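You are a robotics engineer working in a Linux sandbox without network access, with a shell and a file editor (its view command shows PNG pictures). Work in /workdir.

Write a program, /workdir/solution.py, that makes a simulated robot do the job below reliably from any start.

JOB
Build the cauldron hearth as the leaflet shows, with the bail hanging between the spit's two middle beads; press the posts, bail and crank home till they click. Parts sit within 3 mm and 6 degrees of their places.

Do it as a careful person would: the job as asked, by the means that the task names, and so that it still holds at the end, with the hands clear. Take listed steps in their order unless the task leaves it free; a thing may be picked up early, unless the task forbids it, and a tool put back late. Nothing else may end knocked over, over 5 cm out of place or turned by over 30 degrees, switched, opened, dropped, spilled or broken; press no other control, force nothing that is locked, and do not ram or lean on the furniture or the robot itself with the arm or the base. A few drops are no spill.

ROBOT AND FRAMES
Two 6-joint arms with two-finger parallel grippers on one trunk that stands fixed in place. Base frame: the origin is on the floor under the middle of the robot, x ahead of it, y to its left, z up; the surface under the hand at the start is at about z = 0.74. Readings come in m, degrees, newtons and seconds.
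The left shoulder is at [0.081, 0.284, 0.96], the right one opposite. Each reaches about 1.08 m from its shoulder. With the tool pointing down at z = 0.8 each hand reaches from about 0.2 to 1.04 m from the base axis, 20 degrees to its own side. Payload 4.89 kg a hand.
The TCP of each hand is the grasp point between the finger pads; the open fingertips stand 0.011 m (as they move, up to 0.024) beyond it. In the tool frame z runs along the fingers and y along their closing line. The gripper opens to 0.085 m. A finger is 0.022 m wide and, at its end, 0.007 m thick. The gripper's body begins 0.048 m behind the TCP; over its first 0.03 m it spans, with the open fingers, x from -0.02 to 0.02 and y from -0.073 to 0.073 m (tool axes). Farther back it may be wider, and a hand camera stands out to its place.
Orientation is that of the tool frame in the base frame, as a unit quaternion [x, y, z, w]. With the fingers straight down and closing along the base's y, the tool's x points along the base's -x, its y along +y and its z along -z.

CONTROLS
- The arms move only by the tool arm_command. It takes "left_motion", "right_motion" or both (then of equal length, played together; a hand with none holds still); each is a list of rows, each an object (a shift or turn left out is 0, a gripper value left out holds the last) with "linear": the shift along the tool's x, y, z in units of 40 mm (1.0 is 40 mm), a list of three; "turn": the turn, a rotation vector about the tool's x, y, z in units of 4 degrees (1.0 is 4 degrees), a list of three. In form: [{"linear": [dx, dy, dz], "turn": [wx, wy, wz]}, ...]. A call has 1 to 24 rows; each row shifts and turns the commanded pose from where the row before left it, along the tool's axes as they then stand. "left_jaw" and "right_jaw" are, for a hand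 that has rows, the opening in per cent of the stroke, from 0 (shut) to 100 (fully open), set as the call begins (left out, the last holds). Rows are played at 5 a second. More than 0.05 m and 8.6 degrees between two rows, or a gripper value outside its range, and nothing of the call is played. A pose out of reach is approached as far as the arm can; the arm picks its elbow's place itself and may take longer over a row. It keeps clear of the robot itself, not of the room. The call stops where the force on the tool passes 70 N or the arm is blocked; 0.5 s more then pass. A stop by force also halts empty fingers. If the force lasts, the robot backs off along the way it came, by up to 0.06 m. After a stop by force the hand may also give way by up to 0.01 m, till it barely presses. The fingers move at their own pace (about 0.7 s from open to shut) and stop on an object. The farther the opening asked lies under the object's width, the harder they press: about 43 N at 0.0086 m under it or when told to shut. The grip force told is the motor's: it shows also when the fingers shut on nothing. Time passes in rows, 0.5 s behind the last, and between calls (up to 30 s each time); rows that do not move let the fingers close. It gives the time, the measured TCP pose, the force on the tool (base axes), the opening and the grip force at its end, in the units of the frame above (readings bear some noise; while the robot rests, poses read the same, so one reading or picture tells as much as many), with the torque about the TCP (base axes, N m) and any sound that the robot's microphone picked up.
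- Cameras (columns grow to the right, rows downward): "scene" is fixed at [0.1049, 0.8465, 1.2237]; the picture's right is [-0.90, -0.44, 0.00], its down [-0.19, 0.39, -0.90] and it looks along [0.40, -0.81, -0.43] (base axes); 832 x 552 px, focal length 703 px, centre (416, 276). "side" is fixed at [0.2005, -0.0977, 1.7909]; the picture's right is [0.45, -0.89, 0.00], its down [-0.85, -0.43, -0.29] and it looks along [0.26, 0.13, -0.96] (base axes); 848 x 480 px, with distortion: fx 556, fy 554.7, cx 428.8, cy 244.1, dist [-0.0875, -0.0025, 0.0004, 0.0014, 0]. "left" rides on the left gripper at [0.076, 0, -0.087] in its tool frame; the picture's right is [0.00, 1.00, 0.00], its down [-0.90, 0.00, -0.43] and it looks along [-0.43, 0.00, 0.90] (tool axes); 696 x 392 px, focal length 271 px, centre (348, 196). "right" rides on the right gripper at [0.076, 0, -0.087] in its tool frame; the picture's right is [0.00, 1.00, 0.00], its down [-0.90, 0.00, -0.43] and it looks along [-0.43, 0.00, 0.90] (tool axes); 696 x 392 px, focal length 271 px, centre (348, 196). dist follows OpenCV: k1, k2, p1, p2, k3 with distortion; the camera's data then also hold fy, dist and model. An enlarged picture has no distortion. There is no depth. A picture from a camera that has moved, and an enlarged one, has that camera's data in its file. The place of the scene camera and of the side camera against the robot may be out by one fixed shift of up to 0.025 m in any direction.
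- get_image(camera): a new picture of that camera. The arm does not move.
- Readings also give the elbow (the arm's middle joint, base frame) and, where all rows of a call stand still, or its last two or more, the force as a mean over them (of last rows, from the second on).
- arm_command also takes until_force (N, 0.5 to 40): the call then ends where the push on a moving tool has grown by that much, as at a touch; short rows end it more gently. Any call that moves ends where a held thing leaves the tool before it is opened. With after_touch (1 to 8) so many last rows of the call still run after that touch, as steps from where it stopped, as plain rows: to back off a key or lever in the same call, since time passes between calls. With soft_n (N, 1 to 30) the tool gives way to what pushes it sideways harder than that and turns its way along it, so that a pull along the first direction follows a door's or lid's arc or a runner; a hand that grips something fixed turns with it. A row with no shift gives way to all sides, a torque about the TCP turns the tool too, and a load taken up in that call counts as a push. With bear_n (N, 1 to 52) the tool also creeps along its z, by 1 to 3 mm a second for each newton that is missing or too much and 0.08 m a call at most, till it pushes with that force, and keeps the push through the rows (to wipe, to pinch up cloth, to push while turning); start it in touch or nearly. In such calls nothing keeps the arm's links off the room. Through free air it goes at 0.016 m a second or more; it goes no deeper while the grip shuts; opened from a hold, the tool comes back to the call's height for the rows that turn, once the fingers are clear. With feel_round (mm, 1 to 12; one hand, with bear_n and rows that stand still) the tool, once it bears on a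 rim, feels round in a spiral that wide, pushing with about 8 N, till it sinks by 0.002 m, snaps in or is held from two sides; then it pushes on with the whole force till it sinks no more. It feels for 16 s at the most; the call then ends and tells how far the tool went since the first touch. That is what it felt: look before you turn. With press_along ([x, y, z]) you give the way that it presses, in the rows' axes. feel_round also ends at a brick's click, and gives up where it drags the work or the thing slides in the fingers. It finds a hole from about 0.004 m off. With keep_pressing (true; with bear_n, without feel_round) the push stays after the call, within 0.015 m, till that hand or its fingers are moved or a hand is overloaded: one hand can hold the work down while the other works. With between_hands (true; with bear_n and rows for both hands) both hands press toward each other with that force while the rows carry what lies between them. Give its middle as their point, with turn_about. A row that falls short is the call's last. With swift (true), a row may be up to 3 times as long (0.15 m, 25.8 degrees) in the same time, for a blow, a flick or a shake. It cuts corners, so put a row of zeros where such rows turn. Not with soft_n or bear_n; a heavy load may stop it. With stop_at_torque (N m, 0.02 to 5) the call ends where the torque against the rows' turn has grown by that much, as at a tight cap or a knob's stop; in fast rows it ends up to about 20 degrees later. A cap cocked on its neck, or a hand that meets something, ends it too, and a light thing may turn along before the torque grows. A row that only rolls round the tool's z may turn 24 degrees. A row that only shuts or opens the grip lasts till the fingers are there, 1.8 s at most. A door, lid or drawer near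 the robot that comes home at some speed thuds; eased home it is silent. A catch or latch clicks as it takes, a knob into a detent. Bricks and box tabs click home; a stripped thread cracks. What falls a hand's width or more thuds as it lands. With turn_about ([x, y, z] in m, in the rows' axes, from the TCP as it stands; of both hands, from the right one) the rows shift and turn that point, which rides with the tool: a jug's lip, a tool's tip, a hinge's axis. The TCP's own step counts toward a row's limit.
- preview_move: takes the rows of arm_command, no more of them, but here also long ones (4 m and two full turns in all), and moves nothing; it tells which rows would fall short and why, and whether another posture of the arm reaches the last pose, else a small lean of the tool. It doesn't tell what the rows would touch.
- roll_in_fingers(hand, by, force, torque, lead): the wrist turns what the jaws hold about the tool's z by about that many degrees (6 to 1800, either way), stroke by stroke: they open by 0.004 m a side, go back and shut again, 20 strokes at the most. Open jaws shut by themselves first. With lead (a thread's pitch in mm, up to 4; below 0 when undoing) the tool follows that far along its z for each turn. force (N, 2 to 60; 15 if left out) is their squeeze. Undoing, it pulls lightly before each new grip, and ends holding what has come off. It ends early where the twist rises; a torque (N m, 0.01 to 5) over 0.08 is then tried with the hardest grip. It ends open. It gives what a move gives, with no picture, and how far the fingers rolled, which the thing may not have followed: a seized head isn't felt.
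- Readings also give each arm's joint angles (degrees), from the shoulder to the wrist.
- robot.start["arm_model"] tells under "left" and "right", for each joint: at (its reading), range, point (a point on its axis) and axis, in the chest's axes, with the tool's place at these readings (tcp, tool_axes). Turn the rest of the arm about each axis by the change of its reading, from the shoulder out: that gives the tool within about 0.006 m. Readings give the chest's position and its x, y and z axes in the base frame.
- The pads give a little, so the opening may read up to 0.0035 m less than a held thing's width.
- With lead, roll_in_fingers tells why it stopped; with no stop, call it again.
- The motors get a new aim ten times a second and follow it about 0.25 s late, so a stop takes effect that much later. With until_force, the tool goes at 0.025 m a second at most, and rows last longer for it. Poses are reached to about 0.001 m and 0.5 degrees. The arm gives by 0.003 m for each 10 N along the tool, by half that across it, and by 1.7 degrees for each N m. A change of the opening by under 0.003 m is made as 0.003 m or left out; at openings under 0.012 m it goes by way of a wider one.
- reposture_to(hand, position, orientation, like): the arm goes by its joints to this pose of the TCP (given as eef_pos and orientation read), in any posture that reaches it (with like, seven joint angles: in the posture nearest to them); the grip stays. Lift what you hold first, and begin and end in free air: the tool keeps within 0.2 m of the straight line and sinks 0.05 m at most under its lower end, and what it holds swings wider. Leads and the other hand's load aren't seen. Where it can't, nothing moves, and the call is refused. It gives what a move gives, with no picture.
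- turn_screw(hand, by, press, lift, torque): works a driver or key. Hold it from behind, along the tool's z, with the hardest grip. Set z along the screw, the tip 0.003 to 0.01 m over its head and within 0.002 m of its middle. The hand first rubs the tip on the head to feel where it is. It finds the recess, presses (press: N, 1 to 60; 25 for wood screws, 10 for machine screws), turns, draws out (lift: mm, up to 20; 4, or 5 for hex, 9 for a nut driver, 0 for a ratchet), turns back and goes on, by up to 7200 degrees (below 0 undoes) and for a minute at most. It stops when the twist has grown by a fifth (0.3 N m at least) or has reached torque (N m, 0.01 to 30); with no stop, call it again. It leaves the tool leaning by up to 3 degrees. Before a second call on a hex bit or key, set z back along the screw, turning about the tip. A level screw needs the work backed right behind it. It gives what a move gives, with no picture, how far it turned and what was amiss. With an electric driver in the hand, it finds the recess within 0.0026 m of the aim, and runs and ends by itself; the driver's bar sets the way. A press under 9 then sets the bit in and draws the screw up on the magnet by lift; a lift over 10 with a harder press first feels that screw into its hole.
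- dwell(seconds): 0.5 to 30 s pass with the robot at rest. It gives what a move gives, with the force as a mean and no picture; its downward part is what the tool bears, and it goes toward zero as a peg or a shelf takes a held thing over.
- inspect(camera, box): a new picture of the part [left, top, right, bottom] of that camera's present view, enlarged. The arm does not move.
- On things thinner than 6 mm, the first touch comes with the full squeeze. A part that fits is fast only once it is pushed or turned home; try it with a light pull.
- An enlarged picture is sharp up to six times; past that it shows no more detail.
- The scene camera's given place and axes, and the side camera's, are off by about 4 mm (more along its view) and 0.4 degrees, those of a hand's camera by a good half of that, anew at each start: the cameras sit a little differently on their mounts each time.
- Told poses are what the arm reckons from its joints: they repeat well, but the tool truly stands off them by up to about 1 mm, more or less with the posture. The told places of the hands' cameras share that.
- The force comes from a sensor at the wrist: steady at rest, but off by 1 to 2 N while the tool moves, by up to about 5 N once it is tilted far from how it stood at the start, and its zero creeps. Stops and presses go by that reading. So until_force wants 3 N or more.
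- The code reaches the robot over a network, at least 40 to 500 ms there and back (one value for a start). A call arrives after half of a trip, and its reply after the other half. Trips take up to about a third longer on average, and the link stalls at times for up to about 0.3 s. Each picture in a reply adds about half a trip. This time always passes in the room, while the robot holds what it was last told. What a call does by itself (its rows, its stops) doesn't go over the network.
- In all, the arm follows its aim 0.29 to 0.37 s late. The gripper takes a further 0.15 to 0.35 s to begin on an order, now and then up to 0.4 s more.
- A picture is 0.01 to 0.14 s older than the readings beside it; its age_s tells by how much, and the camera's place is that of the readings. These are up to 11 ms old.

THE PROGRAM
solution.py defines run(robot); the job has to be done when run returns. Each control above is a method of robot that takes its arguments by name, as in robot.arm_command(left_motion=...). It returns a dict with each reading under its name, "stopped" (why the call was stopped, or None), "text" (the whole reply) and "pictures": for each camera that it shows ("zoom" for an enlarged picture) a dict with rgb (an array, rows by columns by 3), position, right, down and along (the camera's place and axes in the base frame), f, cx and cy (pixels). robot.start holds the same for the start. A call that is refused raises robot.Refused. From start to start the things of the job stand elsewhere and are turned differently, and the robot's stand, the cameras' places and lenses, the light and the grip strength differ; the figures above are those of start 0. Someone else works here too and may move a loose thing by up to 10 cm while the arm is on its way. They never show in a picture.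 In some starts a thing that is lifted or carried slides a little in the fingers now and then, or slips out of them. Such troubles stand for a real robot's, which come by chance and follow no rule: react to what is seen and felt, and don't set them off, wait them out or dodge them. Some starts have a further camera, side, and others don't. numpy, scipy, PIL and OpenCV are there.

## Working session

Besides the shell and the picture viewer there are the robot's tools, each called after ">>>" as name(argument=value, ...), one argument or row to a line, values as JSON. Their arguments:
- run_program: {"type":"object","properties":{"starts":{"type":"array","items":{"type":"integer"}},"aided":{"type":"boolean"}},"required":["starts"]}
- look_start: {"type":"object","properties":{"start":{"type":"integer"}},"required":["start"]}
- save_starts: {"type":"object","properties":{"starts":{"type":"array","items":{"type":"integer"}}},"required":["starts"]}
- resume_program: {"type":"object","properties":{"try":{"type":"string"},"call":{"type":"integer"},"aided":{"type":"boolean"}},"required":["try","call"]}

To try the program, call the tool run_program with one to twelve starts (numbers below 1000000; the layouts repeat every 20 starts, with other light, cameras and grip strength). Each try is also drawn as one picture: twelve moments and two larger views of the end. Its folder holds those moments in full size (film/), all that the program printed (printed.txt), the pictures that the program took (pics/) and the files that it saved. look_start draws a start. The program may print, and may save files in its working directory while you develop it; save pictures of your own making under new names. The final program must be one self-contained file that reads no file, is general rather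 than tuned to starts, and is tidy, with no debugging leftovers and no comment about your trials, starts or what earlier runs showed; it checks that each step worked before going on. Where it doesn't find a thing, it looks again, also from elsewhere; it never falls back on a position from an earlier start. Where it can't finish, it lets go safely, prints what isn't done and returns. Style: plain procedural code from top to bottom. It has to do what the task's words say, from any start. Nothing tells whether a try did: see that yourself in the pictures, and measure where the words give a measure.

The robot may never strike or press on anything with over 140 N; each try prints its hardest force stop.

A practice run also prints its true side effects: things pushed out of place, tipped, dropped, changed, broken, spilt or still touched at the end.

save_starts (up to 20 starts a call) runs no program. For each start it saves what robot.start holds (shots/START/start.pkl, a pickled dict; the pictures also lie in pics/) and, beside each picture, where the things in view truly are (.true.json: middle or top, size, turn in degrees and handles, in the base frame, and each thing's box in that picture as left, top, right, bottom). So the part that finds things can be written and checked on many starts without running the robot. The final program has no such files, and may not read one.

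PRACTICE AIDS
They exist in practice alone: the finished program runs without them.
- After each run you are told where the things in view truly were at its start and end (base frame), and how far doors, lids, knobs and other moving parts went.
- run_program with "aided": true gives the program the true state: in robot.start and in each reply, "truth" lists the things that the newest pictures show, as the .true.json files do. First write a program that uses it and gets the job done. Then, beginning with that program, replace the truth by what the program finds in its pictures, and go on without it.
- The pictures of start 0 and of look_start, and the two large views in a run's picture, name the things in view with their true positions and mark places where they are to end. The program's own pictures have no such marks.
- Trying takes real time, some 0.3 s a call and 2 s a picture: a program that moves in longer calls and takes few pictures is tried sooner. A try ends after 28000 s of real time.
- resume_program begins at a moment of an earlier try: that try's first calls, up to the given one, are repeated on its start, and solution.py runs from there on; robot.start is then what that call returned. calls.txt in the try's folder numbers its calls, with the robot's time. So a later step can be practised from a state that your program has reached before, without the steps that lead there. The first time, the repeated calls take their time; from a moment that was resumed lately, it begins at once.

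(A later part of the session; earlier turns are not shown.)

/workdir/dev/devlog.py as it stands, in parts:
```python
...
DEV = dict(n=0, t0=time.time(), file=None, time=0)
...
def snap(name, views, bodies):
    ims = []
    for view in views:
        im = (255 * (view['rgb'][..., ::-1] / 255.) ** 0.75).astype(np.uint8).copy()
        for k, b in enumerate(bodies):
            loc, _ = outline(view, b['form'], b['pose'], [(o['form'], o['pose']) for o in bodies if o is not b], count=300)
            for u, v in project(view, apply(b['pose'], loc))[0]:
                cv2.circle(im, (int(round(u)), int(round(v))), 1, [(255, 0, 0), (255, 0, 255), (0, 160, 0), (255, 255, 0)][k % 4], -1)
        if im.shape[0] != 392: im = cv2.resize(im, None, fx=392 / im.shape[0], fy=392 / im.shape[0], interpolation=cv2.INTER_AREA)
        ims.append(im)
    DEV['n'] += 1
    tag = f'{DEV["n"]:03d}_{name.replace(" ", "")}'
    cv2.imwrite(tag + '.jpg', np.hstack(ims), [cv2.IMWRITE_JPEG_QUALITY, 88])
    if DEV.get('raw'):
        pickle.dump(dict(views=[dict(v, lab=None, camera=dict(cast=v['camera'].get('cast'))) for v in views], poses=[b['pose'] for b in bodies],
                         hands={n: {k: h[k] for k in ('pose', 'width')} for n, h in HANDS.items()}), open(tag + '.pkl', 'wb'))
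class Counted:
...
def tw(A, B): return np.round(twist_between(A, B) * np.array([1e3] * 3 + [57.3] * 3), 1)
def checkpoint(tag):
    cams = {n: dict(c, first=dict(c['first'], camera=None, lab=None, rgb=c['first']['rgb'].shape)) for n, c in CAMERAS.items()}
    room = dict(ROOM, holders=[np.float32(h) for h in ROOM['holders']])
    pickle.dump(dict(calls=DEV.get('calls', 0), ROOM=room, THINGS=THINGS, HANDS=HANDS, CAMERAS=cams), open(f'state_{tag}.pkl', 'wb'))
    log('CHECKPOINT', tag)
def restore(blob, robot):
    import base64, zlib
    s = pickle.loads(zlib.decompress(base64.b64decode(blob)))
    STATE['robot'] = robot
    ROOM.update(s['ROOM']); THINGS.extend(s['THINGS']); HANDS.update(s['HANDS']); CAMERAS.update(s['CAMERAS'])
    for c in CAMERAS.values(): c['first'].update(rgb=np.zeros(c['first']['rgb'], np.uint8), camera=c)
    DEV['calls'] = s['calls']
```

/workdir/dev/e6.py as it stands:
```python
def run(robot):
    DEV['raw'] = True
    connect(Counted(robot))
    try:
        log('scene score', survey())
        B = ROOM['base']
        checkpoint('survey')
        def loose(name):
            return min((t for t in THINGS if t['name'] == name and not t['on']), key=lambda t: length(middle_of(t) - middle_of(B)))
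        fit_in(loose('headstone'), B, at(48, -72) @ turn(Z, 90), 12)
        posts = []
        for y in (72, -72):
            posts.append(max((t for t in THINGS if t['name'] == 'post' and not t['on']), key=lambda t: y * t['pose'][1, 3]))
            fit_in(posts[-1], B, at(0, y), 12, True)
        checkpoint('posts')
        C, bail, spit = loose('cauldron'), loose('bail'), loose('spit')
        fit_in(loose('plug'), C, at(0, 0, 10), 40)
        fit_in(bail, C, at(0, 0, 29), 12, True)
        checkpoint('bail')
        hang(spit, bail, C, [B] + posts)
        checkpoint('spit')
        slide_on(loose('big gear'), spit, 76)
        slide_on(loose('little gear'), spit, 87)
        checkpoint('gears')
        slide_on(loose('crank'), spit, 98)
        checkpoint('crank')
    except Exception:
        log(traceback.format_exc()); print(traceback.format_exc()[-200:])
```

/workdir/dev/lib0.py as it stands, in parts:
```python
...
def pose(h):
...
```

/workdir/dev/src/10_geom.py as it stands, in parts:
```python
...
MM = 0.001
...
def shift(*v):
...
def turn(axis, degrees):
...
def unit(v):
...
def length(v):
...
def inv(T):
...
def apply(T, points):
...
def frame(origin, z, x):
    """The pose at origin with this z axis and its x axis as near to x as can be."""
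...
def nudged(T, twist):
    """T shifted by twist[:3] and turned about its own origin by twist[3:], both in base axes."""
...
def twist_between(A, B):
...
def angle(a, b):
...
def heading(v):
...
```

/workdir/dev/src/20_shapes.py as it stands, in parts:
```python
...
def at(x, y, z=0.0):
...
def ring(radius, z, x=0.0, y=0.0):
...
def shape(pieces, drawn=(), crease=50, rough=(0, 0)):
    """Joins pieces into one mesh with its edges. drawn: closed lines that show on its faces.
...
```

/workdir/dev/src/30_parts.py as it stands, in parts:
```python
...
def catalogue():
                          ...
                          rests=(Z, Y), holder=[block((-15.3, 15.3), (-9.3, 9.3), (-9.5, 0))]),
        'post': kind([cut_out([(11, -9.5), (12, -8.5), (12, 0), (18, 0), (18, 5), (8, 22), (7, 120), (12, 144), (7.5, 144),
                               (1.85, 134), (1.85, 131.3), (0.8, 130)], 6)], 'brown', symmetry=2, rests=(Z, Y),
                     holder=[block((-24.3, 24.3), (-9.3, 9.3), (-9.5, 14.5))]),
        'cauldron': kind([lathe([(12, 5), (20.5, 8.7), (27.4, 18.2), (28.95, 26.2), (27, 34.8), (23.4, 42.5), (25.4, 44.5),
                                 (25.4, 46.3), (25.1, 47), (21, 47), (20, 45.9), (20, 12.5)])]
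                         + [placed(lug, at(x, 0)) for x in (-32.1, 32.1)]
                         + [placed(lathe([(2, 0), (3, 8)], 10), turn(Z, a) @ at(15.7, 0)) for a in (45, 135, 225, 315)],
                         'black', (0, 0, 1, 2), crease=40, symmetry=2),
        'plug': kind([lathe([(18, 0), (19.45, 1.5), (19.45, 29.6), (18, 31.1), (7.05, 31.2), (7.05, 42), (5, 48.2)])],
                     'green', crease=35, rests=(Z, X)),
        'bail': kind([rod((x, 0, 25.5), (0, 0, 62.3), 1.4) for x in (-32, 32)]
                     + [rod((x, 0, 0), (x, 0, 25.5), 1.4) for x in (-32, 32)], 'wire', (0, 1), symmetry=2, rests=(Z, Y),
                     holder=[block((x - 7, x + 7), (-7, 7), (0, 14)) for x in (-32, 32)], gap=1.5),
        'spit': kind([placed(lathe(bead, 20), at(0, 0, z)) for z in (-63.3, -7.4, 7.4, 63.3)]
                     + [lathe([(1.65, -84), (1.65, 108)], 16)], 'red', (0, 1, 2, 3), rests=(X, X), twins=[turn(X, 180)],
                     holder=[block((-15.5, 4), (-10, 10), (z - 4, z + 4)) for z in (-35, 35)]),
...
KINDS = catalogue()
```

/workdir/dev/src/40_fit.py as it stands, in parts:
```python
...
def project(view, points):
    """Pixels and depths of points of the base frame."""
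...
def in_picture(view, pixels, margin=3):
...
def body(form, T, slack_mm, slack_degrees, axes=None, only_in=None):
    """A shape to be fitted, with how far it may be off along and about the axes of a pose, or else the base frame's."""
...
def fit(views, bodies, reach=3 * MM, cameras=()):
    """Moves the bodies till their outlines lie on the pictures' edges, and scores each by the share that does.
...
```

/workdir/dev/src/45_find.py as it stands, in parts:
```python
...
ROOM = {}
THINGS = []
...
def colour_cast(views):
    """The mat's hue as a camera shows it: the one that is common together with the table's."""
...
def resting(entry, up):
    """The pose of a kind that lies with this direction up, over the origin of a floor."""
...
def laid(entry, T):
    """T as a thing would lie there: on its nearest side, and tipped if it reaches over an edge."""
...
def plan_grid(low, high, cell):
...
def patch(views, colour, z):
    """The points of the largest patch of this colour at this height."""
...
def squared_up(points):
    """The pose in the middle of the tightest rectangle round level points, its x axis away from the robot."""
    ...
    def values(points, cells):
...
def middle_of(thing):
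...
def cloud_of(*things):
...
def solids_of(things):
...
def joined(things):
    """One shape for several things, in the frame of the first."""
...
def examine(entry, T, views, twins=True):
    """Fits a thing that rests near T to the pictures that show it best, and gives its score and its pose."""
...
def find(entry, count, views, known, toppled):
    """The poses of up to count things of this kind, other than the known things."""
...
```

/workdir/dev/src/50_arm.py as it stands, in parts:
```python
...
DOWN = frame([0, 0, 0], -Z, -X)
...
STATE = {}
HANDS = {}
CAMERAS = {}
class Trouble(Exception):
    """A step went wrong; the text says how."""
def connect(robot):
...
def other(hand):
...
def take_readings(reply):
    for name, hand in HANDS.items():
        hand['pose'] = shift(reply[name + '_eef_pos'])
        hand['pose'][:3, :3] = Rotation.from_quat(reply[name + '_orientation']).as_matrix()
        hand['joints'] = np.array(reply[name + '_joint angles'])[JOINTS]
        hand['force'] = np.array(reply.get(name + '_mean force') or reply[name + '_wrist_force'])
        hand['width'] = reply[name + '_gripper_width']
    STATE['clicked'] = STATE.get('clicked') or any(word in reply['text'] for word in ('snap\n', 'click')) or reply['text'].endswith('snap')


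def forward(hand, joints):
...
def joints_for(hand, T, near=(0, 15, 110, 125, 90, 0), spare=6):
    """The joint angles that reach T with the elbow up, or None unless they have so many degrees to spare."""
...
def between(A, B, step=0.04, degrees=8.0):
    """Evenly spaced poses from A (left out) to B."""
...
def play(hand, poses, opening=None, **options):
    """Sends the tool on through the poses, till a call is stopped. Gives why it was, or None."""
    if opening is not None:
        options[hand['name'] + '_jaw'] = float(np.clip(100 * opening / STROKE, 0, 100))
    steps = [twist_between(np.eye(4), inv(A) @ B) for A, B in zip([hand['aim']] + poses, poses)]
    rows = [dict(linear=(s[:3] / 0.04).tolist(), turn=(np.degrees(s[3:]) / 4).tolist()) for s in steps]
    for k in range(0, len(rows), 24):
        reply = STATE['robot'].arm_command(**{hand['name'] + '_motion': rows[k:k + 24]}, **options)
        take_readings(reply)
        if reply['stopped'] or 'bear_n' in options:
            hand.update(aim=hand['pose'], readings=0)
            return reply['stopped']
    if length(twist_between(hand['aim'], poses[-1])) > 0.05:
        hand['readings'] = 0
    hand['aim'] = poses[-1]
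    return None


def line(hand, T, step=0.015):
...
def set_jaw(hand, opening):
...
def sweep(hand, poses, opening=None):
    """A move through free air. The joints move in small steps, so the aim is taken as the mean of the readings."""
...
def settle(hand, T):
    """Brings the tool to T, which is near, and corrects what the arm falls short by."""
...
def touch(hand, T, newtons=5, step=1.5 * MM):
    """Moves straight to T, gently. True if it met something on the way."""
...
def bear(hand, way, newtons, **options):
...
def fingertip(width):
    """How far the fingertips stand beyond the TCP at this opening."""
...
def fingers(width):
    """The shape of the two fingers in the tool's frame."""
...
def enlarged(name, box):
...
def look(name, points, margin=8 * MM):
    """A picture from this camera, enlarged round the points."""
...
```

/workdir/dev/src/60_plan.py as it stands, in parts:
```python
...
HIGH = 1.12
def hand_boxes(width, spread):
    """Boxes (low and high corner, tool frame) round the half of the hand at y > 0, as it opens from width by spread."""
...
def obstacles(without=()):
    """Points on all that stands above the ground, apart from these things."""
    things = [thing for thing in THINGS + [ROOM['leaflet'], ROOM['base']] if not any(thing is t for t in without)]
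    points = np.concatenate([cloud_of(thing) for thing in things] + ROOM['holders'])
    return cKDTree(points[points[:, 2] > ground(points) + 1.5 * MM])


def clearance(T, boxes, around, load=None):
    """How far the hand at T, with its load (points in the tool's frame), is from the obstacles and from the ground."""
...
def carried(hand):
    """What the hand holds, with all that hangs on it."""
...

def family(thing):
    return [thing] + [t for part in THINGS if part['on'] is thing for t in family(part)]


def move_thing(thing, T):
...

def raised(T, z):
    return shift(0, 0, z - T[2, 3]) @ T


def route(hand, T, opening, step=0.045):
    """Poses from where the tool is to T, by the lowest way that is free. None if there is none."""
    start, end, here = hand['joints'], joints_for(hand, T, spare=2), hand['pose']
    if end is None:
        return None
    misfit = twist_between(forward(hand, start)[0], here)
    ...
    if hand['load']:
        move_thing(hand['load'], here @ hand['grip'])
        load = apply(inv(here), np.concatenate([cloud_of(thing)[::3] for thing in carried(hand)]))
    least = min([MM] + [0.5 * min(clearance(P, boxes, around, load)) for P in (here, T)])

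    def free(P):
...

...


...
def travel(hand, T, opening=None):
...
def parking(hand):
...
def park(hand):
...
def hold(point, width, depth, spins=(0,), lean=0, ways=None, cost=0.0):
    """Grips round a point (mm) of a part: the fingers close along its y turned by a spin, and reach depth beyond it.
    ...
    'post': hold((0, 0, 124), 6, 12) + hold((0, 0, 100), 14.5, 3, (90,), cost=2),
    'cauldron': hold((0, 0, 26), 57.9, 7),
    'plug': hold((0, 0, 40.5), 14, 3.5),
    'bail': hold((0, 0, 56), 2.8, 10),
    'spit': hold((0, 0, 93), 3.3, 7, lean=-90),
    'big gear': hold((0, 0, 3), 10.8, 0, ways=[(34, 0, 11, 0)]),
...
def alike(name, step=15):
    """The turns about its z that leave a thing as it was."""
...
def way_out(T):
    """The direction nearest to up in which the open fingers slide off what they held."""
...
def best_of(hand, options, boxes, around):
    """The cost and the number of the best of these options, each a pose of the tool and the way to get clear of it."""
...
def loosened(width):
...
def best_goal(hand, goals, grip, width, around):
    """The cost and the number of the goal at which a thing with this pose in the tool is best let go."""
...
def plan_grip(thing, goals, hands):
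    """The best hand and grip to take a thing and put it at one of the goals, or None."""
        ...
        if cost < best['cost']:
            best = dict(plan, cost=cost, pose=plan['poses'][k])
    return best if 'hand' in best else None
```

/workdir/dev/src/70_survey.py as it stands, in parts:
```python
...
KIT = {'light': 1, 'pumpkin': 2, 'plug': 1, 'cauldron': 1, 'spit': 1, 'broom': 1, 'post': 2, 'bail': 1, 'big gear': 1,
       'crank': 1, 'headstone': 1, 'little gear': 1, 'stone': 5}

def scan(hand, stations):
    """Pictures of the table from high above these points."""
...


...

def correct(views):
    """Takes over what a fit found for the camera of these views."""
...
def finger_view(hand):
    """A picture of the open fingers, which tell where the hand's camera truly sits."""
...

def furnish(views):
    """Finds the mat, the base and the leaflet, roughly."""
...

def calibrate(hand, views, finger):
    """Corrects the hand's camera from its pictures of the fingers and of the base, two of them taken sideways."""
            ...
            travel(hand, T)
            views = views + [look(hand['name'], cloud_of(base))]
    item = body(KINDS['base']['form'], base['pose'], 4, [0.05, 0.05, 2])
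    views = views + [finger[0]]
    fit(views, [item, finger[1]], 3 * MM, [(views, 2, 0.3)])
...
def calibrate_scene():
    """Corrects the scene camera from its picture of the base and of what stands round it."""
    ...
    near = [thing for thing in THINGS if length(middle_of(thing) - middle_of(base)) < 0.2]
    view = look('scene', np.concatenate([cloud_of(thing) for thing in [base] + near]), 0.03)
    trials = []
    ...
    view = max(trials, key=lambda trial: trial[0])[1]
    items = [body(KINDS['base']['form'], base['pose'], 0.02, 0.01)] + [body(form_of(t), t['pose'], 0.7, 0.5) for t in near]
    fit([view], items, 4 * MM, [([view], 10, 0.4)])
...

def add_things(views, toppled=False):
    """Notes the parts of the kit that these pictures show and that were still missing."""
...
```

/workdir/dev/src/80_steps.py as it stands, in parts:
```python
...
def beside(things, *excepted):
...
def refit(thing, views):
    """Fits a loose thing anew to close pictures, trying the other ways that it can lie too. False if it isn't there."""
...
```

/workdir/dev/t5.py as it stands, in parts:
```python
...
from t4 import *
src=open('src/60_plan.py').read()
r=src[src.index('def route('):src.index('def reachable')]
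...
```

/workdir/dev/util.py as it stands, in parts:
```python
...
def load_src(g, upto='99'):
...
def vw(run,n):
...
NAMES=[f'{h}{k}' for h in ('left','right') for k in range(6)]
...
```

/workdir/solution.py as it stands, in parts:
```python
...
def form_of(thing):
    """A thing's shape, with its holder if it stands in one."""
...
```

```bash
cd /workdir/dev && python3 - <<'E'
p='src/30_parts.py'; s=open(p).read()
s=s.replace("'black', (0, 0, 1, 2), crease=40, symmetry=2),","'black', (0, 0, 1, 2), crease=40, symmetry=2, twins=[turn(Z, a) for a in (9, -9, 18, -18)]),")
open(p,'w').write(s)

p='src/50_arm.py'; s=open(p).read()
s=s.replace("""    STATE['clicked'] = STATE.get('clicked') or any(word in reply['text'] for word in ('snap\\n', 'click')) or reply['text'].endswith('snap')
""","""    STATE['clicked'] = STATE.get('clicked') or any(word in str(reply.get('heard')) for word in ('snap', 'click'))
""")
s=s.replace("""        reply = STATE['robot'].arm_command(**{hand['name'] + '_motion': rows[k:k + 24]}, **options)
""","""        try:
            reply = STATE['robot'].arm_command(**{hand['name'] + '_motion': rows[k:k + 24]}, **options)
        except STATE['robot'].Refused as refusal:
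            hand.update(aim=hand['pose'], readings=0)
            raise Trouble(f'a move was refused: {refusal}')
""")
open(p,'w').write(s)

p='src/60_plan.py'; s=open(p).read()
s=s.replace("""    things = [thing for thing in THINGS + [ROOM['leaflet'], ROOM['base']] if not any(thing is t for t in without)]
    points = np.concatenate([cloud_of(thing) for thing in things] + ROOM['holders'])
""","""    points = np.concatenate([cloud_of(ROOM['leaflet'], ROOM['base'], *beside(THINGS, *without))] + ROOM['holders'])
""")
a=s.index('def family('); b=s.index('def raised')
s=s[:a]+s[b:]
s=s.replace("load = apply(inv(here), np.concatenate([cloud_of(thing)[::3] for thing in carried(hand)]))","load = apply(inv(here), cloud_of(*carried(hand))[::3])")
s=s.replace("""    'cauldron': hold((0, 0, 26), 57.9, 7),""","""    'cauldron': hold((0, 0, 85), 2.8, 10),""")
s=s.replace("""    'spit': hold((0, 0, 93), 3.3, 7, lean=-90),""","""    'spit': hold((0, 0, 93), 3.3, 0, (180,), ways=[(-75, 7, 0, 0), (-90, 7, 0, 1), (-75, 2.5, 0, 2), (-90, 4, 0, 3)]),""")
s=s.replace("best = dict(plan, cost=cost, pose=plan['poses'][k])","best = dict(plan, cost=cost, pose=plan['poses'][k], goals=goals)")
open(p,'w').write(s)

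p='src/70_survey.py'; s=open(p).read()
a=s.index('def scan('); b=s.index('def correct(')
s=s[:a]+'''NOWHERE = shift(0, 0, 5)


def lost():
    return [thing for thing in THINGS if thing['pose'][2, 3] > 2 and not thing['on']]


def screen(views, *excepted):
    """Adds to each view's screens the things that show in it."""
    for view in views:
        shown = [t for t in beside(THINGS, *excepted) if in_picture(view, project(view, cloud_of(t)[::9])[0]).any()]
        view['screens'] = view['screens'] + solids_of(shown + [ROOM['leaflet']])
    return views


def scan(hand, offset):
    """Pictures of the hand's half of the table from high above."""
    views, (rows, columns) = [], CAMERAS[hand['name']]['first']['rgb'].shape[:2]
    for x, y in ((0.68, 0.36), (0.51, 0.36), (0.34, 0.36), (0.34, 0.12), (0.51, 0.12), (0.68, 0.12)):
        sweep(hand, between(hand['pose'], shift(x + offset, (y + offset) * hand['side'], HIGH) @ DOWN))
        views.append(enlarged(hand['name'], [0.19 * columns, 0, 0.81 * columns, 0.62 * rows]))
    sweep(hand, between(hand['pose'], parking(hand)))
    return views


'''+s[b:]
a=s.index('def furnish('); b=s.index('def calibrate(')
s=s[:a]+'''def square_on(name, T, views):
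    """Fits something that lies level near T. Gives whether it is there."""
    item = body(KINDS[name]['form'], T, [10, 10, 2], [0.05, 0.05, 3])
    fit(views, [item], 12 * MM)
    ROOM.setdefault(name, dict(name=name, kind=KINDS[name], pose=T, on=None))
    if item['score'] > 0.4 or name != 'base':
        move_thing(ROOM[name], item['pose'])
    return item['score'] > 0.4


def find_base(views):
    points = patch(views, 'slate', ROOM['table'] + 22 * MM)
    return len(points) > 1000 and square_on('base', squared_up(points), views)


def furnish(views):
    """Finds the mat, the leaflet and the base, roughly."""
    mat, paper = patch(views, 'mat', ROOM['table'] + 6 * MM), patch(views, 'white', ROOM['table'] + 10 * MM)
    if min(len(mat), len(paper)) < 1000:
        return False
    T = squared_up(mat)
    T = T @ shift(apply(inv(T), mat)[:, 0].min() + KINDS['mat']['form']['points'][:, 0].max(), 0, 0)
    paper = apply(inv(T), paper)
    square_on('leaflet', T @ shift(np.percentile(paper[:, 0], 0.5), (paper[:, 1].min() + paper[:, 1].max()) / 2, 0), views)
    square_on('mat', T, views)
    return find_base(views)


'''+s[b:]
s=s.replace("view = look('scene', np.concatenate([cloud_of(thing) for thing in [base] + near]), 0.03)","view = look('scene', cloud_of(base, *near), 0.03)")
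s=s.replace("[body(form_of(t), t['pose'], 0.7, 0.5) for t in near]","[body(form, T, 0.7, 0.5) for form, T in solids_of(near)]")
a=s.index('def add_things(')
s=s[:a]+'''def find_lost(views, toppled):
    """Looks in these pictures for the things whose place is not known."""
    for view in views:
        view['screens'] = view['screens'] + solids_of([ROOM['leaflet']])
    for entry in {id(thing['kind']): thing['kind'] for thing in lost()}.values():
        wanted = [thing for thing in lost() if thing['kind'] is entry]
        for thing, T in zip(wanted, find(entry, len(wanted), views, THINGS, toppled)):
            log('found', thing['name'], T[:3, 3], round(angle(T[:3, 2], Z))) if toppled else None
            move_thing(thing, T)
            if 'holder' in entry:
                ROOM['holders'].append(apply(T, entry['holder']))


def survey():
    """Calibrates the cameras and finds the base and all parts of the kit."""
    ROOM.update(table=0.74, holders=[])
    THINGS[:] = [dict(name=name, kind=KINDS[name], pose=NOWHERE, on=None) for name in KIT for _ in range(KIT[name])]
    hands, views, calibrated = list(HANDS.values()), [[], []], False
    finger = [finger_view(hand) for hand in hands]
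    for hand in hands:
        sweep(hand, between(hand['pose'], raised(hand['pose'], HIGH)) + between(raised(hand['pose'], HIGH), parking(hand)))
    for offset in (0, 0.04, -0.03, 0.08):
        for hand, own in zip(hands, views):
            own += scan(hand, offset)
            CAMERAS[hand['name']]['cast'] = colour_cast(own)
        if not calibrated and furnish(sum(views, [])):
            poses = [calibrate(*details) for details in zip(hands, views, finger)]
            ROOM['base']['pose'], calibrated = nudged(poses[0], twist_between(*poses) / 2), True
            level = ROOM['base']['pose'][2, 3] - 16 * MM
            ROOM['mat']['pose'], ROOM['table'] = raised(ROOM['mat']['pose'], level), level - 6 * MM
        if calibrated:
            find_lost(sum(views, []), offset != 0)
            if not lost():
                return calibrate_scene()
    raise Trouble('not to be seen: ' + ', '.join(thing['name'] for thing in lost()))


def look_round():
    """Checks that the base and the loose things are where they were, and finds those that are not."""
    base, views = ROOM['base'], []
    for offset in (0.02, 0.06, -0.02):
        fresh = scan(HANDS['left'], offset) + scan(HANDS['right'], offset)
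        views += fresh
        level = base['pose'][2, 3]
        if offset == 0.02:
            if not square_on('base', base['pose'], fresh) and not find_base(fresh):
                raise Trouble('the base is not to be seen')
            move_thing(base, raised(base['pose'], level))
            for thing in beside(THINGS, *lost(), *carried(HANDS['left']), *carried(HANDS['right'])):
                if not thing['on'] and not refit(thing, fresh):
                    thing['kind'] = thing['kind'].get('bare', thing['kind'])
                    move_thing(thing, NOWHERE)
        find_lost(views, True)
        if not lost():
            return
    raise Trouble('not to be seen: ' + ', '.join(thing['name'] for thing in lost()))
'''
s=s.replace("""            views = views + [look(hand['name'], cloud_of(base))]
""","""            views = views + [look(hand['name'], cloud_of(base))]
    park(hand)
""")
open(p,'w').write(s)

open('src/80_steps.py','w').write('''

# ---------------------------------------------------------------- taking a thing and putting it down

def two_views(hand, thing):
    """Close pictures of a thing from where the hand is and from a little aside."""
    boxes, around = hand_boxes(hand['width'], 0), obstacles()
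    views = [look(hand['name'], cloud_of(thing), 0.012)]
    for up, aside in ((15, 45), (15, -45), (50, 45), (50, -45), (60, 0)):
        T = at(0, 0, up) @ hand['pose'] @ at(0, aside)
        if joints_for(hand, T) is not None and all(min(clearance(P, boxes, around)) > 0.01 for P in line(hand, T)):
            sweep(hand, line(hand, T, 0.03))
            return views + [look(hand['name'], cloud_of(thing), 0.012)]
    return views


def free_places(thing, up):
    """Poses in which a thing stands with this direction up where the mat has most room."""
    grid = apply(ROOM['mat']['pose'], plan_grid((-0.21, -0.31), (0.04, 0.32), 0.02).reshape(-1, 3))
    taken = np.r_[obstacles(family(thing)).data, cloud_of(ROOM['base'])]
    room = np.minimum(cKDTree(taken[:, :2]).query(grid[:, :2])[0] - thing['kind']['radius'], 0.07)
    merit = room - 0.06 * np.linalg.norm((grid - middle_of(thing))[:, :2], axis=1)
    rest, places = resting(thing['kind'].get('bare', thing['kind']), up), []
    for _ in range(3):
        spot = grid[merit.argmax()]
        places += [shift(spot) @ turn(Z, a) @ rest for a in range(0, 360, 30)]
        merit[np.linalg.norm(grid - spot, axis=1) < 0.1] -= 0.1
    return places


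def plan_for(thing, goals, hands):
    """A grip that reaches one of the goals or, failing that, one that puts the thing down in a handier way."""
    plan = plan_grip(thing, goals, hands)
    for up in thing['kind']['rests']:
        plan = plan or plan_grip(thing, free_places(thing, up), [hand for hand in HANDS.values() if not hand['load']])
    if plan is None:
        raise Trouble(f'there is no grip for the {thing["name"]}')
    return plan


def approach(thing, plan):
    """Brings the open hand to where it can go straight in to this grip."""
    T = plan['pose']
    tips = apply(T, [0, 0, fingertip(plan['width'])])
    height = max(0.045, cloud_of(*family(thing))[:, 2].max() - tips[2] + 0.025)
    park(other(plan['hand']))
    travel(plan['hand'], shift(way_out(T) * height) @ T, loosened(plan['width'] + 4 * MM))


def grip(thing, plan):
    """Goes in to a grip, shuts the fingers and lifts. False if the fingers do not come round the thing."""
    hand, T, above = plan['hand'], plan['pose'], plan['hand']['aim']
    log('grip', thing['name'], hand['name'], 'cost', round(plan['cost'], 2), 'tilt', round(angle(T[:3, 2], -Z)), T[:3, 3])
    near = shift(8 * MM * way_out(T)) @ T
    if not touch(hand, near, 8, 5 * MM):
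        sweep(hand, [near])
        if not touch(hand, T, 8, 3 * MM):
            set_jaw(hand, 0)
            log('closed', hand['width'], hand['force'], twist_between(T, hand['pose'])[:3] / MM)
            if abs(hand['width'] - plan['width']) < min(2 * MM, 0.4 * plan['width']):
                hand.update(load=thing, grip=inv(plan['tool']), gripping=hand['width'], origin=(thing['kind'], thing['pose']))
                thing['kind'] = thing['kind'].get('bare', thing['kind'])
                carry(hand, line(hand, at(0, 0, 35) @ hand['aim'], 0.008))
                return True
            set_jaw(hand, loosened(plan['width'] + 4 * MM))
    log('MISSED', thing['name'])
    sweep(hand, line(hand, above))
    return False


def take(thing, goals, hands):
    """Grips a thing so that it can be put at one of the goals, and lifts it. Gives the hand that holds it."""
    misses = 0
    for _ in range(6):
        for hand in hands:
            if hand['load'] is thing:
                return hand
        plan = plan_for(thing, goals, hands)
        hand = plan['hand']
        approach(thing, plan)
        if not refit(thing, screen(two_views(hand, thing), thing)):
            raise Trouble(f'the {thing["name"]} is not where it was')
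        plan = plan_grip(thing, plan['goals'], [hand])
        if plan is not None:
            approach(thing, plan)
            if not grip(thing, plan):
                misses += 1
            elif plan['goals'] is not goals:
                put_down(hand, plan['goals'])
        if misses > 1:
            break
    raise Trouble(f'the {thing["name"]} cannot be gripped')


def carry(hand, poses):
    sweep(hand, poses)
    check_load(hand)


def check_load(hand):
    move_thing(hand['load'], hand['pose'] @ hand['grip'])
    if hand['width'] < 0.5 * hand['gripping']:
        raise Trouble(f'the {hand["load"]["name"]} has slipped out')


def choose(hand, poses):
    """The number of the pose at which the load is best let go."""
    k = best_goal(hand, poses, hand['grip'], hand['width'], obstacles(carried(hand)))[1]
    if k is None:
        raise Trouble(f'the {hand["load"]["name"]} is not held in a way that lets it be put in its place')
    return k


def let_go(hand, host, pose, away):
    move_thing(hand['load'], pose)
    hand['load']['on'], hand['load'] = host, None
    set_jaw(hand, loosened(hand['gripping']))
    sweep(hand, line(hand, shift(away) @ hand['aim']))


def put_down(hand, places):
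    place = places[choose(hand, places)]
    T = place @ inv(hand['grip'])
    travel(hand, at(0, 0, 15) @ T)
    touch(hand, at(0, 0, -2) @ T, 4)
    let_go(hand, None, laid(hand['load']['kind'], place), 0.04 * way_out(T))


# ---------------------------------------------------------------- bringing a thing to its place

def compare(hand, thing, slack, hosts, points, tag):
    """Fits a thing and its hosts to pictures of the points from the hand and from the scene camera.

    Gives the thing's pose, or None if it is not there, and the first host's.
    """
    views = screen([look(hand['name'], points), look('scene', points)], thing, *hosts)
    form, host, trials = joined(hosts), hosts[0], []
    for reach in (4 * MM, 10 * MM):
        for twin in [np.eye(4)] + (list(host['kind']['twins']) if host['kind']['symmetry'] else []):
            part = body(thing['kind']['form'], thing['pose'], *slack)
            seat = body(form, host['pose'] @ twin, [2, 2, 0.8], [0.4, 0.4, 3])
            pair = [views[0], dict(views[1])]
            fit(pair, [part, seat], reach, [(pair[1:], 1.5, 0.02)])
            trials.append((part['score'] + seat['score'] - 0.02 * bool(trials), part, seat, pair))
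        _, part, seat, pair = max(trials, key=lambda trial: trial[0])
        if min(part['score'], seat['score']) > 0.6:
            break
    snap(tag + thing['name'], pair, [part, seat])
    log(tag, thing['name'], np.round(part['scores'], 2), np.round(seat['scores'], 2), 'part', tw(thing['pose'], part['pose']), 'host', tw(host['pose'], seat['pose']))
    if max(seat['scores'], default=0) < 0.5:
        raise Trouble(f'the {host["name"]} is not where it was')
    move_thing(host, nudged(host['pose'], twist_between(host['pose'], seat['pose']) * [1, 1, 0, 0, 0, 1]))
    return part['pose'] if max(part['scores'], default=0) > 0.48 else None, seat['pose']


def measure(hand, hosts, points):
    """Finds how the load sits in the fingers and where its hosts are, as this hand reckons. Gives the first one's pose."""
    check_load(hand)
    thing = hand['load']
    pads = hand['pose'] @ shift(0, 0, fingertip(hand['width']) - 6 * MM)
    part, seat = compare(hand, thing, ([2, 0.4, 2], [2, 6, 3], pads), hosts, np.r_[cloud_of(thing), points], 'measure_')
    if part is None:
        raise Trouble(f'the {thing["name"]} is not to be made out in the fingers')
    hand['grip'] = inv(hand['pose']) @ part
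    return seat


def round_about(T):
    return apply(T, MM * np.array(ring(30, 0)))


def line_up(hand, hosts, goal, lead):
    """Brings the load to its goal (a pose in the first host's frame) shifted by lead. Gives the tool's pose for the goal."""
    travel(hand, shift(lead + 0.012 * unit(lead)) @ hosts[0]['pose'] @ goal @ inv(hand['grip']))
    for k in range(4):
        T = measure(hand, hosts, round_about(hosts[0]['pose'] @ goal)) @ goal @ inv(hand['grip'])
        error = length(twist_between(hand['aim'], shift(lead) @ T)[:3])
        settle(hand, shift(lead) @ T)
        if k > 0 and error < 1.2 * MM:
            break
    return T


def misplacement(hand, thing, hosts):
    """By how much a thing is off the pose that it should have on its hosts (a twist), or None if it is not near that."""
    goal = inv(hosts[0]['pose']) @ thing['pose']
    part, seat = compare(hand, thing, (3, 5), hosts, np.r_[cloud_of(thing), round_about(thing['pose'])], 'sits_')
    log('SITS', thing['name'], None if part is None else tw(seat @ goal, part))
    return None if part is None else twist_between(seat @ goal, part)


def short_of(hand, T, out):
    return (hand['pose'] - T)[:3, 3] @ out


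def press_down(hand, thing, newtons):
    """Presses on the top of a thing with the shut fingers."""
    top = apply(thing['pose'], [0, 0, thing['kind']['cloud'][:, 2].max()]) + fingertip(0) * Z
    poses = [frame(top, -Z, side * thing['pose'][:3, 0]) for side in (1, -1)]
    k = best_of(hand, [(T, 0.04 * Z) for T in poses], hand_boxes(0, 0), obstacles(family(thing)))[1]
    if k is not None:
        travel(hand, at(0, 0, 30) @ poses[k], 0)
        touch(hand, at(0, 0, -8) @ poses[k])
        bear(hand, -Z, newtons)
        log('pressed', newtons, tw(poses[k], hand['pose']), hand['force'])
        sweep(hand, line(hand, at(0, 0, 30) @ poses[k]))


def insert(hand, host, goal, depth, newtons):
    """Lowers the load into its seat, which is so deep, and pushes till it clicks or is down. False if it doesn't go in."""
    for attempt in range(3):
        T = line_up(hand, [host], goal, (depth + 3 * MM) * Z)
        STATE['clicked'] = False
        touch(hand, at(0, 0, -3) @ T)
        log('in', tw(T, hand['pose']), hand['force'])
        if short_of(hand, T, Z) > depth - 2 * MM and (host is ROOM['base'] or attempt > 0):
            bear(hand, -Z, 9, feel_round=3)
            log('feel', tw(T, hand['pose']), hand['force'], DEV['text'])
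        check_load(hand)
        if short_of(hand, T, Z) < depth - 2 * MM:
            for force in newtons:
                if not STATE['clicked']:
                    bear(hand, -Z, force)
                    log('bear', force, tw(T, hand['pose']), hand['force'], DEV['text'])
            return True
        carry(hand, line(hand, at(0, 0, 8) @ hand['aim']))
    return False


def nearest_loose(name, point):
    """The thing of this name that a hand holds already, or else the loose one that is nearest to the point."""
    held = [hand['load'] for hand in HANDS.values() if hand['load'] and hand['load']['name'] == name]
    loose = [thing for thing in THINGS if thing['name'] == name and not thing['on']]
    return min(held or loose, key=lambda thing: length(middle_of(thing) - point))


def fit_in(name, host, goal, depth, newtons=(), click=False):
    """Puts a part down into its seat on the host, so many mm deep, and pushes it with these forces in turn."""
    thing = nearest_loose(name, (host['pose'] @ goal)[:3, 3])
    goals = [goal @ spin for spin in alike(name)]
    hand = take(thing, [host['pose'] @ goal for goal in goals], list(HANDS.values()))
    goal = goals[choose(hand, [host['pose'] @ goal for goal in goals])]
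    if not insert(hand, host, goal, depth * MM, newtons):
        raise Trouble(f'the {name} does not go in')
    let_go(hand, host, host['pose'] @ goal, 0.045 * Z)
    for force in (30, 50, None):
        error = misplacement(hand, thing, [host])
        if error is not None and length(error[:3]) < 1.8 * MM and (STATE['clicked'] or not click or force is None):
            return
        if force and (error is not None or newtons):
            press_down(hand, thing, force)
    thing['on'] = None
    raise Trouble(f'the {name} does not sit in its place')


# ---------------------------------------------------------------- the spit

AXLE = frame([0, 0, 0.13165], -Y, Z)


def threading(hand, cauldron, pose):
    """The spit's pose in the cauldron's frame once it is through the bail, if the cauldron is at this pose. Or None."""
    boxes, around = hand_boxes(hand['width'], 0), obstacles(carried(hand) + family(cauldron))
    load, ways = apply(hand['grip'], KINDS['spit']['cloud']), []
    for side in (1, -1):
        goal = frame([0, 0, 0.072], side * Y, Z)
        tools = [pose @ goal @ at(0, 0, z) @ inv(hand['grip']) for z in range(0, 106, 15)]
        if min(min(clearance(T, boxes, around, load)) for T in tools) > 5 * MM:
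            joints = [joints_for(hand, T) for T in tools]
            if all(j is not None for j in joints):
                ways.append((abs(joints[0][5] - hand['joints'][5]), side, goal))
    return min(ways)[2] if ways else None


def hang(spit, cauldron, bail, stand):
    """Puts the spit through the bail, lifts the cauldron with it and lays it in the forks."""
    base, hosts = stand[0], [cauldron] + beside(family(cauldron), cauldron)
    hand = take(spit, [base['pose'] @ AXLE], list(HANDS.values()))
    if threading(hand, cauldron, cauldron['pose']) is None:
        places = [P for P in free_places(cauldron, Z) if threading(hand, cauldron, P) is not None]
        if not places:
            raise Trouble('there is no room to put the spit through the bail')
        put_down(take(cauldron, places, [other(hand)]), places)
        park(other(hand))
    goal = threading(hand, cauldron, cauldron['pose'])
    if goal is None:
        raise Trouble('the cauldron does not stand handy for the spit')
    travel(hand, at(0, 0, 35) @ cauldron['pose'] @ goal @ inv(hand['grip']))
    T = measure(hand, hosts, cloud_of(cauldron)) @ goal
    travel(hand, T @ at(0, 0, 100) @ inv(hand['grip']))
    carry(hand, line(hand, T @ inv(hand['grip']), 0.008))
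    T = measure(hand, hosts, cloud_of(cauldron)) @ goal @ inv(hand['grip'])
    settle(hand, T)
    log('force', hand['force'])
    carry(hand, line(hand, at(0, 0, 14.6) @ T, 0.002))
    cauldron['on'] = spit
    carry(hand, line(hand, at(0, 0, 40) @ T, 0.003))
    log('force', hand['force'])
    measure(hand, hosts, cloud_of(cauldron))
    T = line_up(hand, stand, AXLE, 0.016 * Z)
    touch(hand, at(0, 0, 0.5) @ T, 3, MM)
    log('down', tw(T, hand['pose']), DEV['text'])
    let_go(hand, base, base['pose'] @ AXLE, 0.045 * Z)
    misplacement(hand, spit, stand)
    misplacement(hand, cauldron, [spit])
    misplacement(hand, bail, [spit])


def slide_on(name, spit, seat):
    thing = nearest_loose(name, middle_of(spit))
    goals = [at(0, 0, seat) @ spin for spin in alike('spit')]
    hand = take(thing, [spit['pose'] @ goal for goal in goals], list(HANDS.values()))
    goal, out = goals[choose(hand, [spit['pose'] @ goal for goal in goals])], spit['pose'][:3, 2]
    mouth = (108 - seat) * MM
    T = line_up(hand, [spit], goal, (mouth + 2 * MM) * out)
    sweep(hand, [hand['aim']])
    rest = hand['force']
    for deep in (2, 4, 7):
        sweep(hand, line(hand, shift((mouth - deep * MM) * out) @ T, MM))
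        log('slide', deep, tw(T, hand['pose']), hand['force'] - rest)
        if deep == 4:
            grip = hand['grip']
            seen = measure(hand, [spit], round_about(spit['pose'] @ goal))
            log('rel', tw(seen @ at(0, 0, 108) @ goal @ at(0, 0, -seat), hand['pose'] @ hand['grip']))
            hand['grip'] = grip
    STATE['clicked'] = False
    touch(hand, shift((1.5 if thing['name'] == 'crank' else 0.3) * MM * out) @ T, 3, MM)
    log('slid', tw(T, hand['pose']), DEV['text'])
    let_go(hand, spit, spit['pose'] @ goal, 0.04 * (Z if thing['name'] == 'crank' else out))
    misplacement(hand, thing, [spit])
    return hand, thing


def pinch(hand, spit, crank):
    """Presses the crank home between the fingers, with the outer bead as the backing."""
    centre = apply(spit['pose'], [0, 0, 0.0855]) + (2.3 * MM + fingertip(0.054)) * Z
    poses = [frame(centre, -Z, side * np.cross(spit['pose'][:3, 2], Z)) for side in (1, -1)]
    T = poses[best_of(hand, [(T, 0.04 * Z) for T in poses], hand_boxes(0.066, 0), obstacles([spit, crank]))[1]]
    travel(hand, at(0, 0, 35) @ T, 0.066)
    misplacement(hand, crank, [spit])
    sweep(hand, line(hand, at(0, 0, 10) @ T))
    touch(hand, T, 4)
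    misplacement(hand, crank, [spit])
    STATE['clicked'] = False
    for opening in (0.058, 0.055, 0.051, 0):
        if not STATE['clicked']:
            set_jaw(hand, opening)
            log('pinch', opening, hand['width'], hand['force'], DEV['text'])
    misplacement(hand, crank, [spit])
    set_jaw(hand, 0.066)
    sweep(hand, line(hand, at(0, 0, 40) @ T))
    misplacement(hand, crank, [spit])
''')
open('e7.py','w').write('''def run(robot):
    DEV['raw'] = True
    connect(Counted(robot))
    try:
        log('scene score', survey())
        B = ROOM['base']
        checkpoint('survey')
        for y in (72, -72):
            fit_in('post', B, at(0, y), 9.5, (10, 15, 20), True)
        checkpoint('posts')
        C, bail, spit = (nearest_loose(n, middle_of(B)) for n in ('cauldron', 'bail', 'spit'))
        fit_in('plug', C, at(0, 0, 12.5), 34.5, (10, 15, 20, 30))
        fit_in('bail', C, at(0, 0, 29), 9, (10, 15, 20), True)
        checkpoint('bail')
        hang(spit, C, bail, [B] + [t for t in THINGS if t['name'] == 'post'])
        checkpoint('spit')
        slide_on('big gear', spit, 76)
        slide_on('little gear', spit, 87)
        checkpoint('gears')
        hand, crank = slide_on('crank', spit, 98)
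        checkpoint('crank')
        pinch(hand, spit, crank)
    except Exception:
        log(traceback.format_exc()); print(traceback.format_exc()[-200:])
''')
s=open('devlog.py').read()
s=s.replace("    ims = []\n    for view in views:","    ims = []\n    if not views: return\n    for view in views:")
s=s.replace("""    room = dict(ROOM, holders=[np.float32(h) for h in ROOM['holders']])
    pickle.dump(dict(calls=DEV.get('calls', 0), ROOM=room, THINGS=THINGS, HANDS=HANDS, CAMERAS=cams), open(f'state_{tag}.pkl', 'wb'))""",
"""    room = dict(ROOM, holders=[np.float32(h) for h in ROOM['holders']])
    with open(f'state_{tag}.pkl', 'wb') as f:
        p = pickle.Pickler(f); p.persistent_id = lambda o: next((n for n, e in all_kinds().items() if e is o), None) if type(o) is dict else None
        p.dump(dict(calls=DEV.get('calls', 0), ROOM=room, THINGS=THINGS, HANDS=HANDS, CAMERAS=cams, clicked=STATE.get('clicked')))""")
s=s.replace("""    s = pickle.loads(zlib.decompress(base64.b64decode(blob)))""","""    import io
    u = pickle.Unpickler(io.BytesIO(zlib.decompress(base64.b64decode(blob)))); u.persistent_load = lambda n: all_kinds()[n]
    s = u.load(); STATE['clicked'] = s['clicked']""")
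s+='''def all_kinds(): return dict(KINDS, **{n + '_bare': e['bare'] for n, e in KINDS.items() if 'bare' in e})
'''
open('devlog.py','w').write(s)
E
./mk e7.py; cat > t7.py <<'E'
from util import *
load_src(globals()); G=globals()
import time
def log(*a): pass
def snap(*a): pass
def views_of(s):
    V=[vw(f'010_start{s}',n) for n in NAMES]
    for g in (V[:6],V[6:]):
        cam=dict(cast=colour_cast(g))
        for v in g: v['camera']=cam; v['screens']=[]
    F=[vw(f'010_start{s}',h+'_fingers') for h in ('left','right')]
    fb=[body(fingers(f['width']),f['tool'],0.05,0.02,only_in=f) for f in F]
    for f,b,g in zip(F,fb,(V[:6],V[6:])):
        fit([f],[b],6e-3,[([f],3,0.05)])
        for v in g: v['pose']=v['told']@inv(f['told'])@f['pose']
    ROOM.clear(); ROOM.update(table=0.74,holders=[])
    THINGS[:] = [dict(name=name, kind=KINDS[name], pose=NOWHERE, on=None) for name in KIT for _ in range(KIT[name])]
    assert furnish(V)
    b=body(KINDS['base']['form'],ROOM['base']['pose'],5,[0.1,0.1,3])
    fit(V+F,[b]+fb,3e-3,[(V[:6]+F[:1],3,0.3),(V[6:]+F[1:],3,0.3)])
    ROOM['base']['pose']=b['pose']; level=b['pose'][2,3]-0.016
    ROOM['mat']['pose'], ROOM['table'] = raised(ROOM['mat']['pose'], level), level - 6 * MM
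    return V
if __name__=='__main__':
  for s in map(int,sys.argv[1:]):
    t0=time.time(); V=views_of(s); find_lost(V,False)
    sp=[t for t in THINGS if t['name']=='spit'][0]; e=sp['kind']
    c=[t for t in THINGS if t['name']=='cauldron'][0]
    print(s,[t['name'] for t in lost()],'spit z',np.round(sp['pose'][:3,2],2),[round(examine(e,T,V,False)[0],2) for T in (sp['pose'],sp['pose']@turn(X,180))],'caul',round(heading(c['pose'][:3,0]))%180,round(time.time()-t0),flush=True)
    pickle.dump(dict(room={k:(v['pose'] if isinstance(v,dict) else v) for k,v in ROOM.items()},poses=[t['pose'] for t in THINGS]),open(f'/tmp/w{s}.pkl','wb'))
E
export OMP_NUM_THREADS=1 OPENBLAS_NUM_THREADS=1; (python3 t7.py 0 1 2 3 4 2>&1 | tail -8) & python3 t7.py 5 6 7 8 9 2>&1 | tail -8; wait
```

```text
1722 ../solution.py
5 [] spit z [-0.02 -1.    0.  ] [0.79, 0.73] caul 179 50
6 [] spit z [-0. -1.  0.] [0.81, 0.73] caul 73 50
7 [] spit z [ 0.03 -1.   -0.  ] [0.78, 0.7] caul 143 45
8 [] spit z [ 0.05 -1.    0.  ] [0.8, 0.72] caul 164 48
9 [] spit z [ 0. -1.  0.] [0.82, 0.74] caul 18 46
0 [] spit z [ 0.03 -1.    0.  ] [0.76, 0.69] caul 2 51
1 [] spit z [ 0.03 -1.   -0.  ] [0.78, 0.71] caul 2 51
2 [] spit z [-0.05 -1.    0.  ] [0.78, 0.71] caul 177 47
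3 [] spit z [-0.01 -1.    0.  ] [0.8, 0.72] caul 90 48
4 [] spit z [ 0. -1.  0.] [0.8, 0.73] caul 0 43
```

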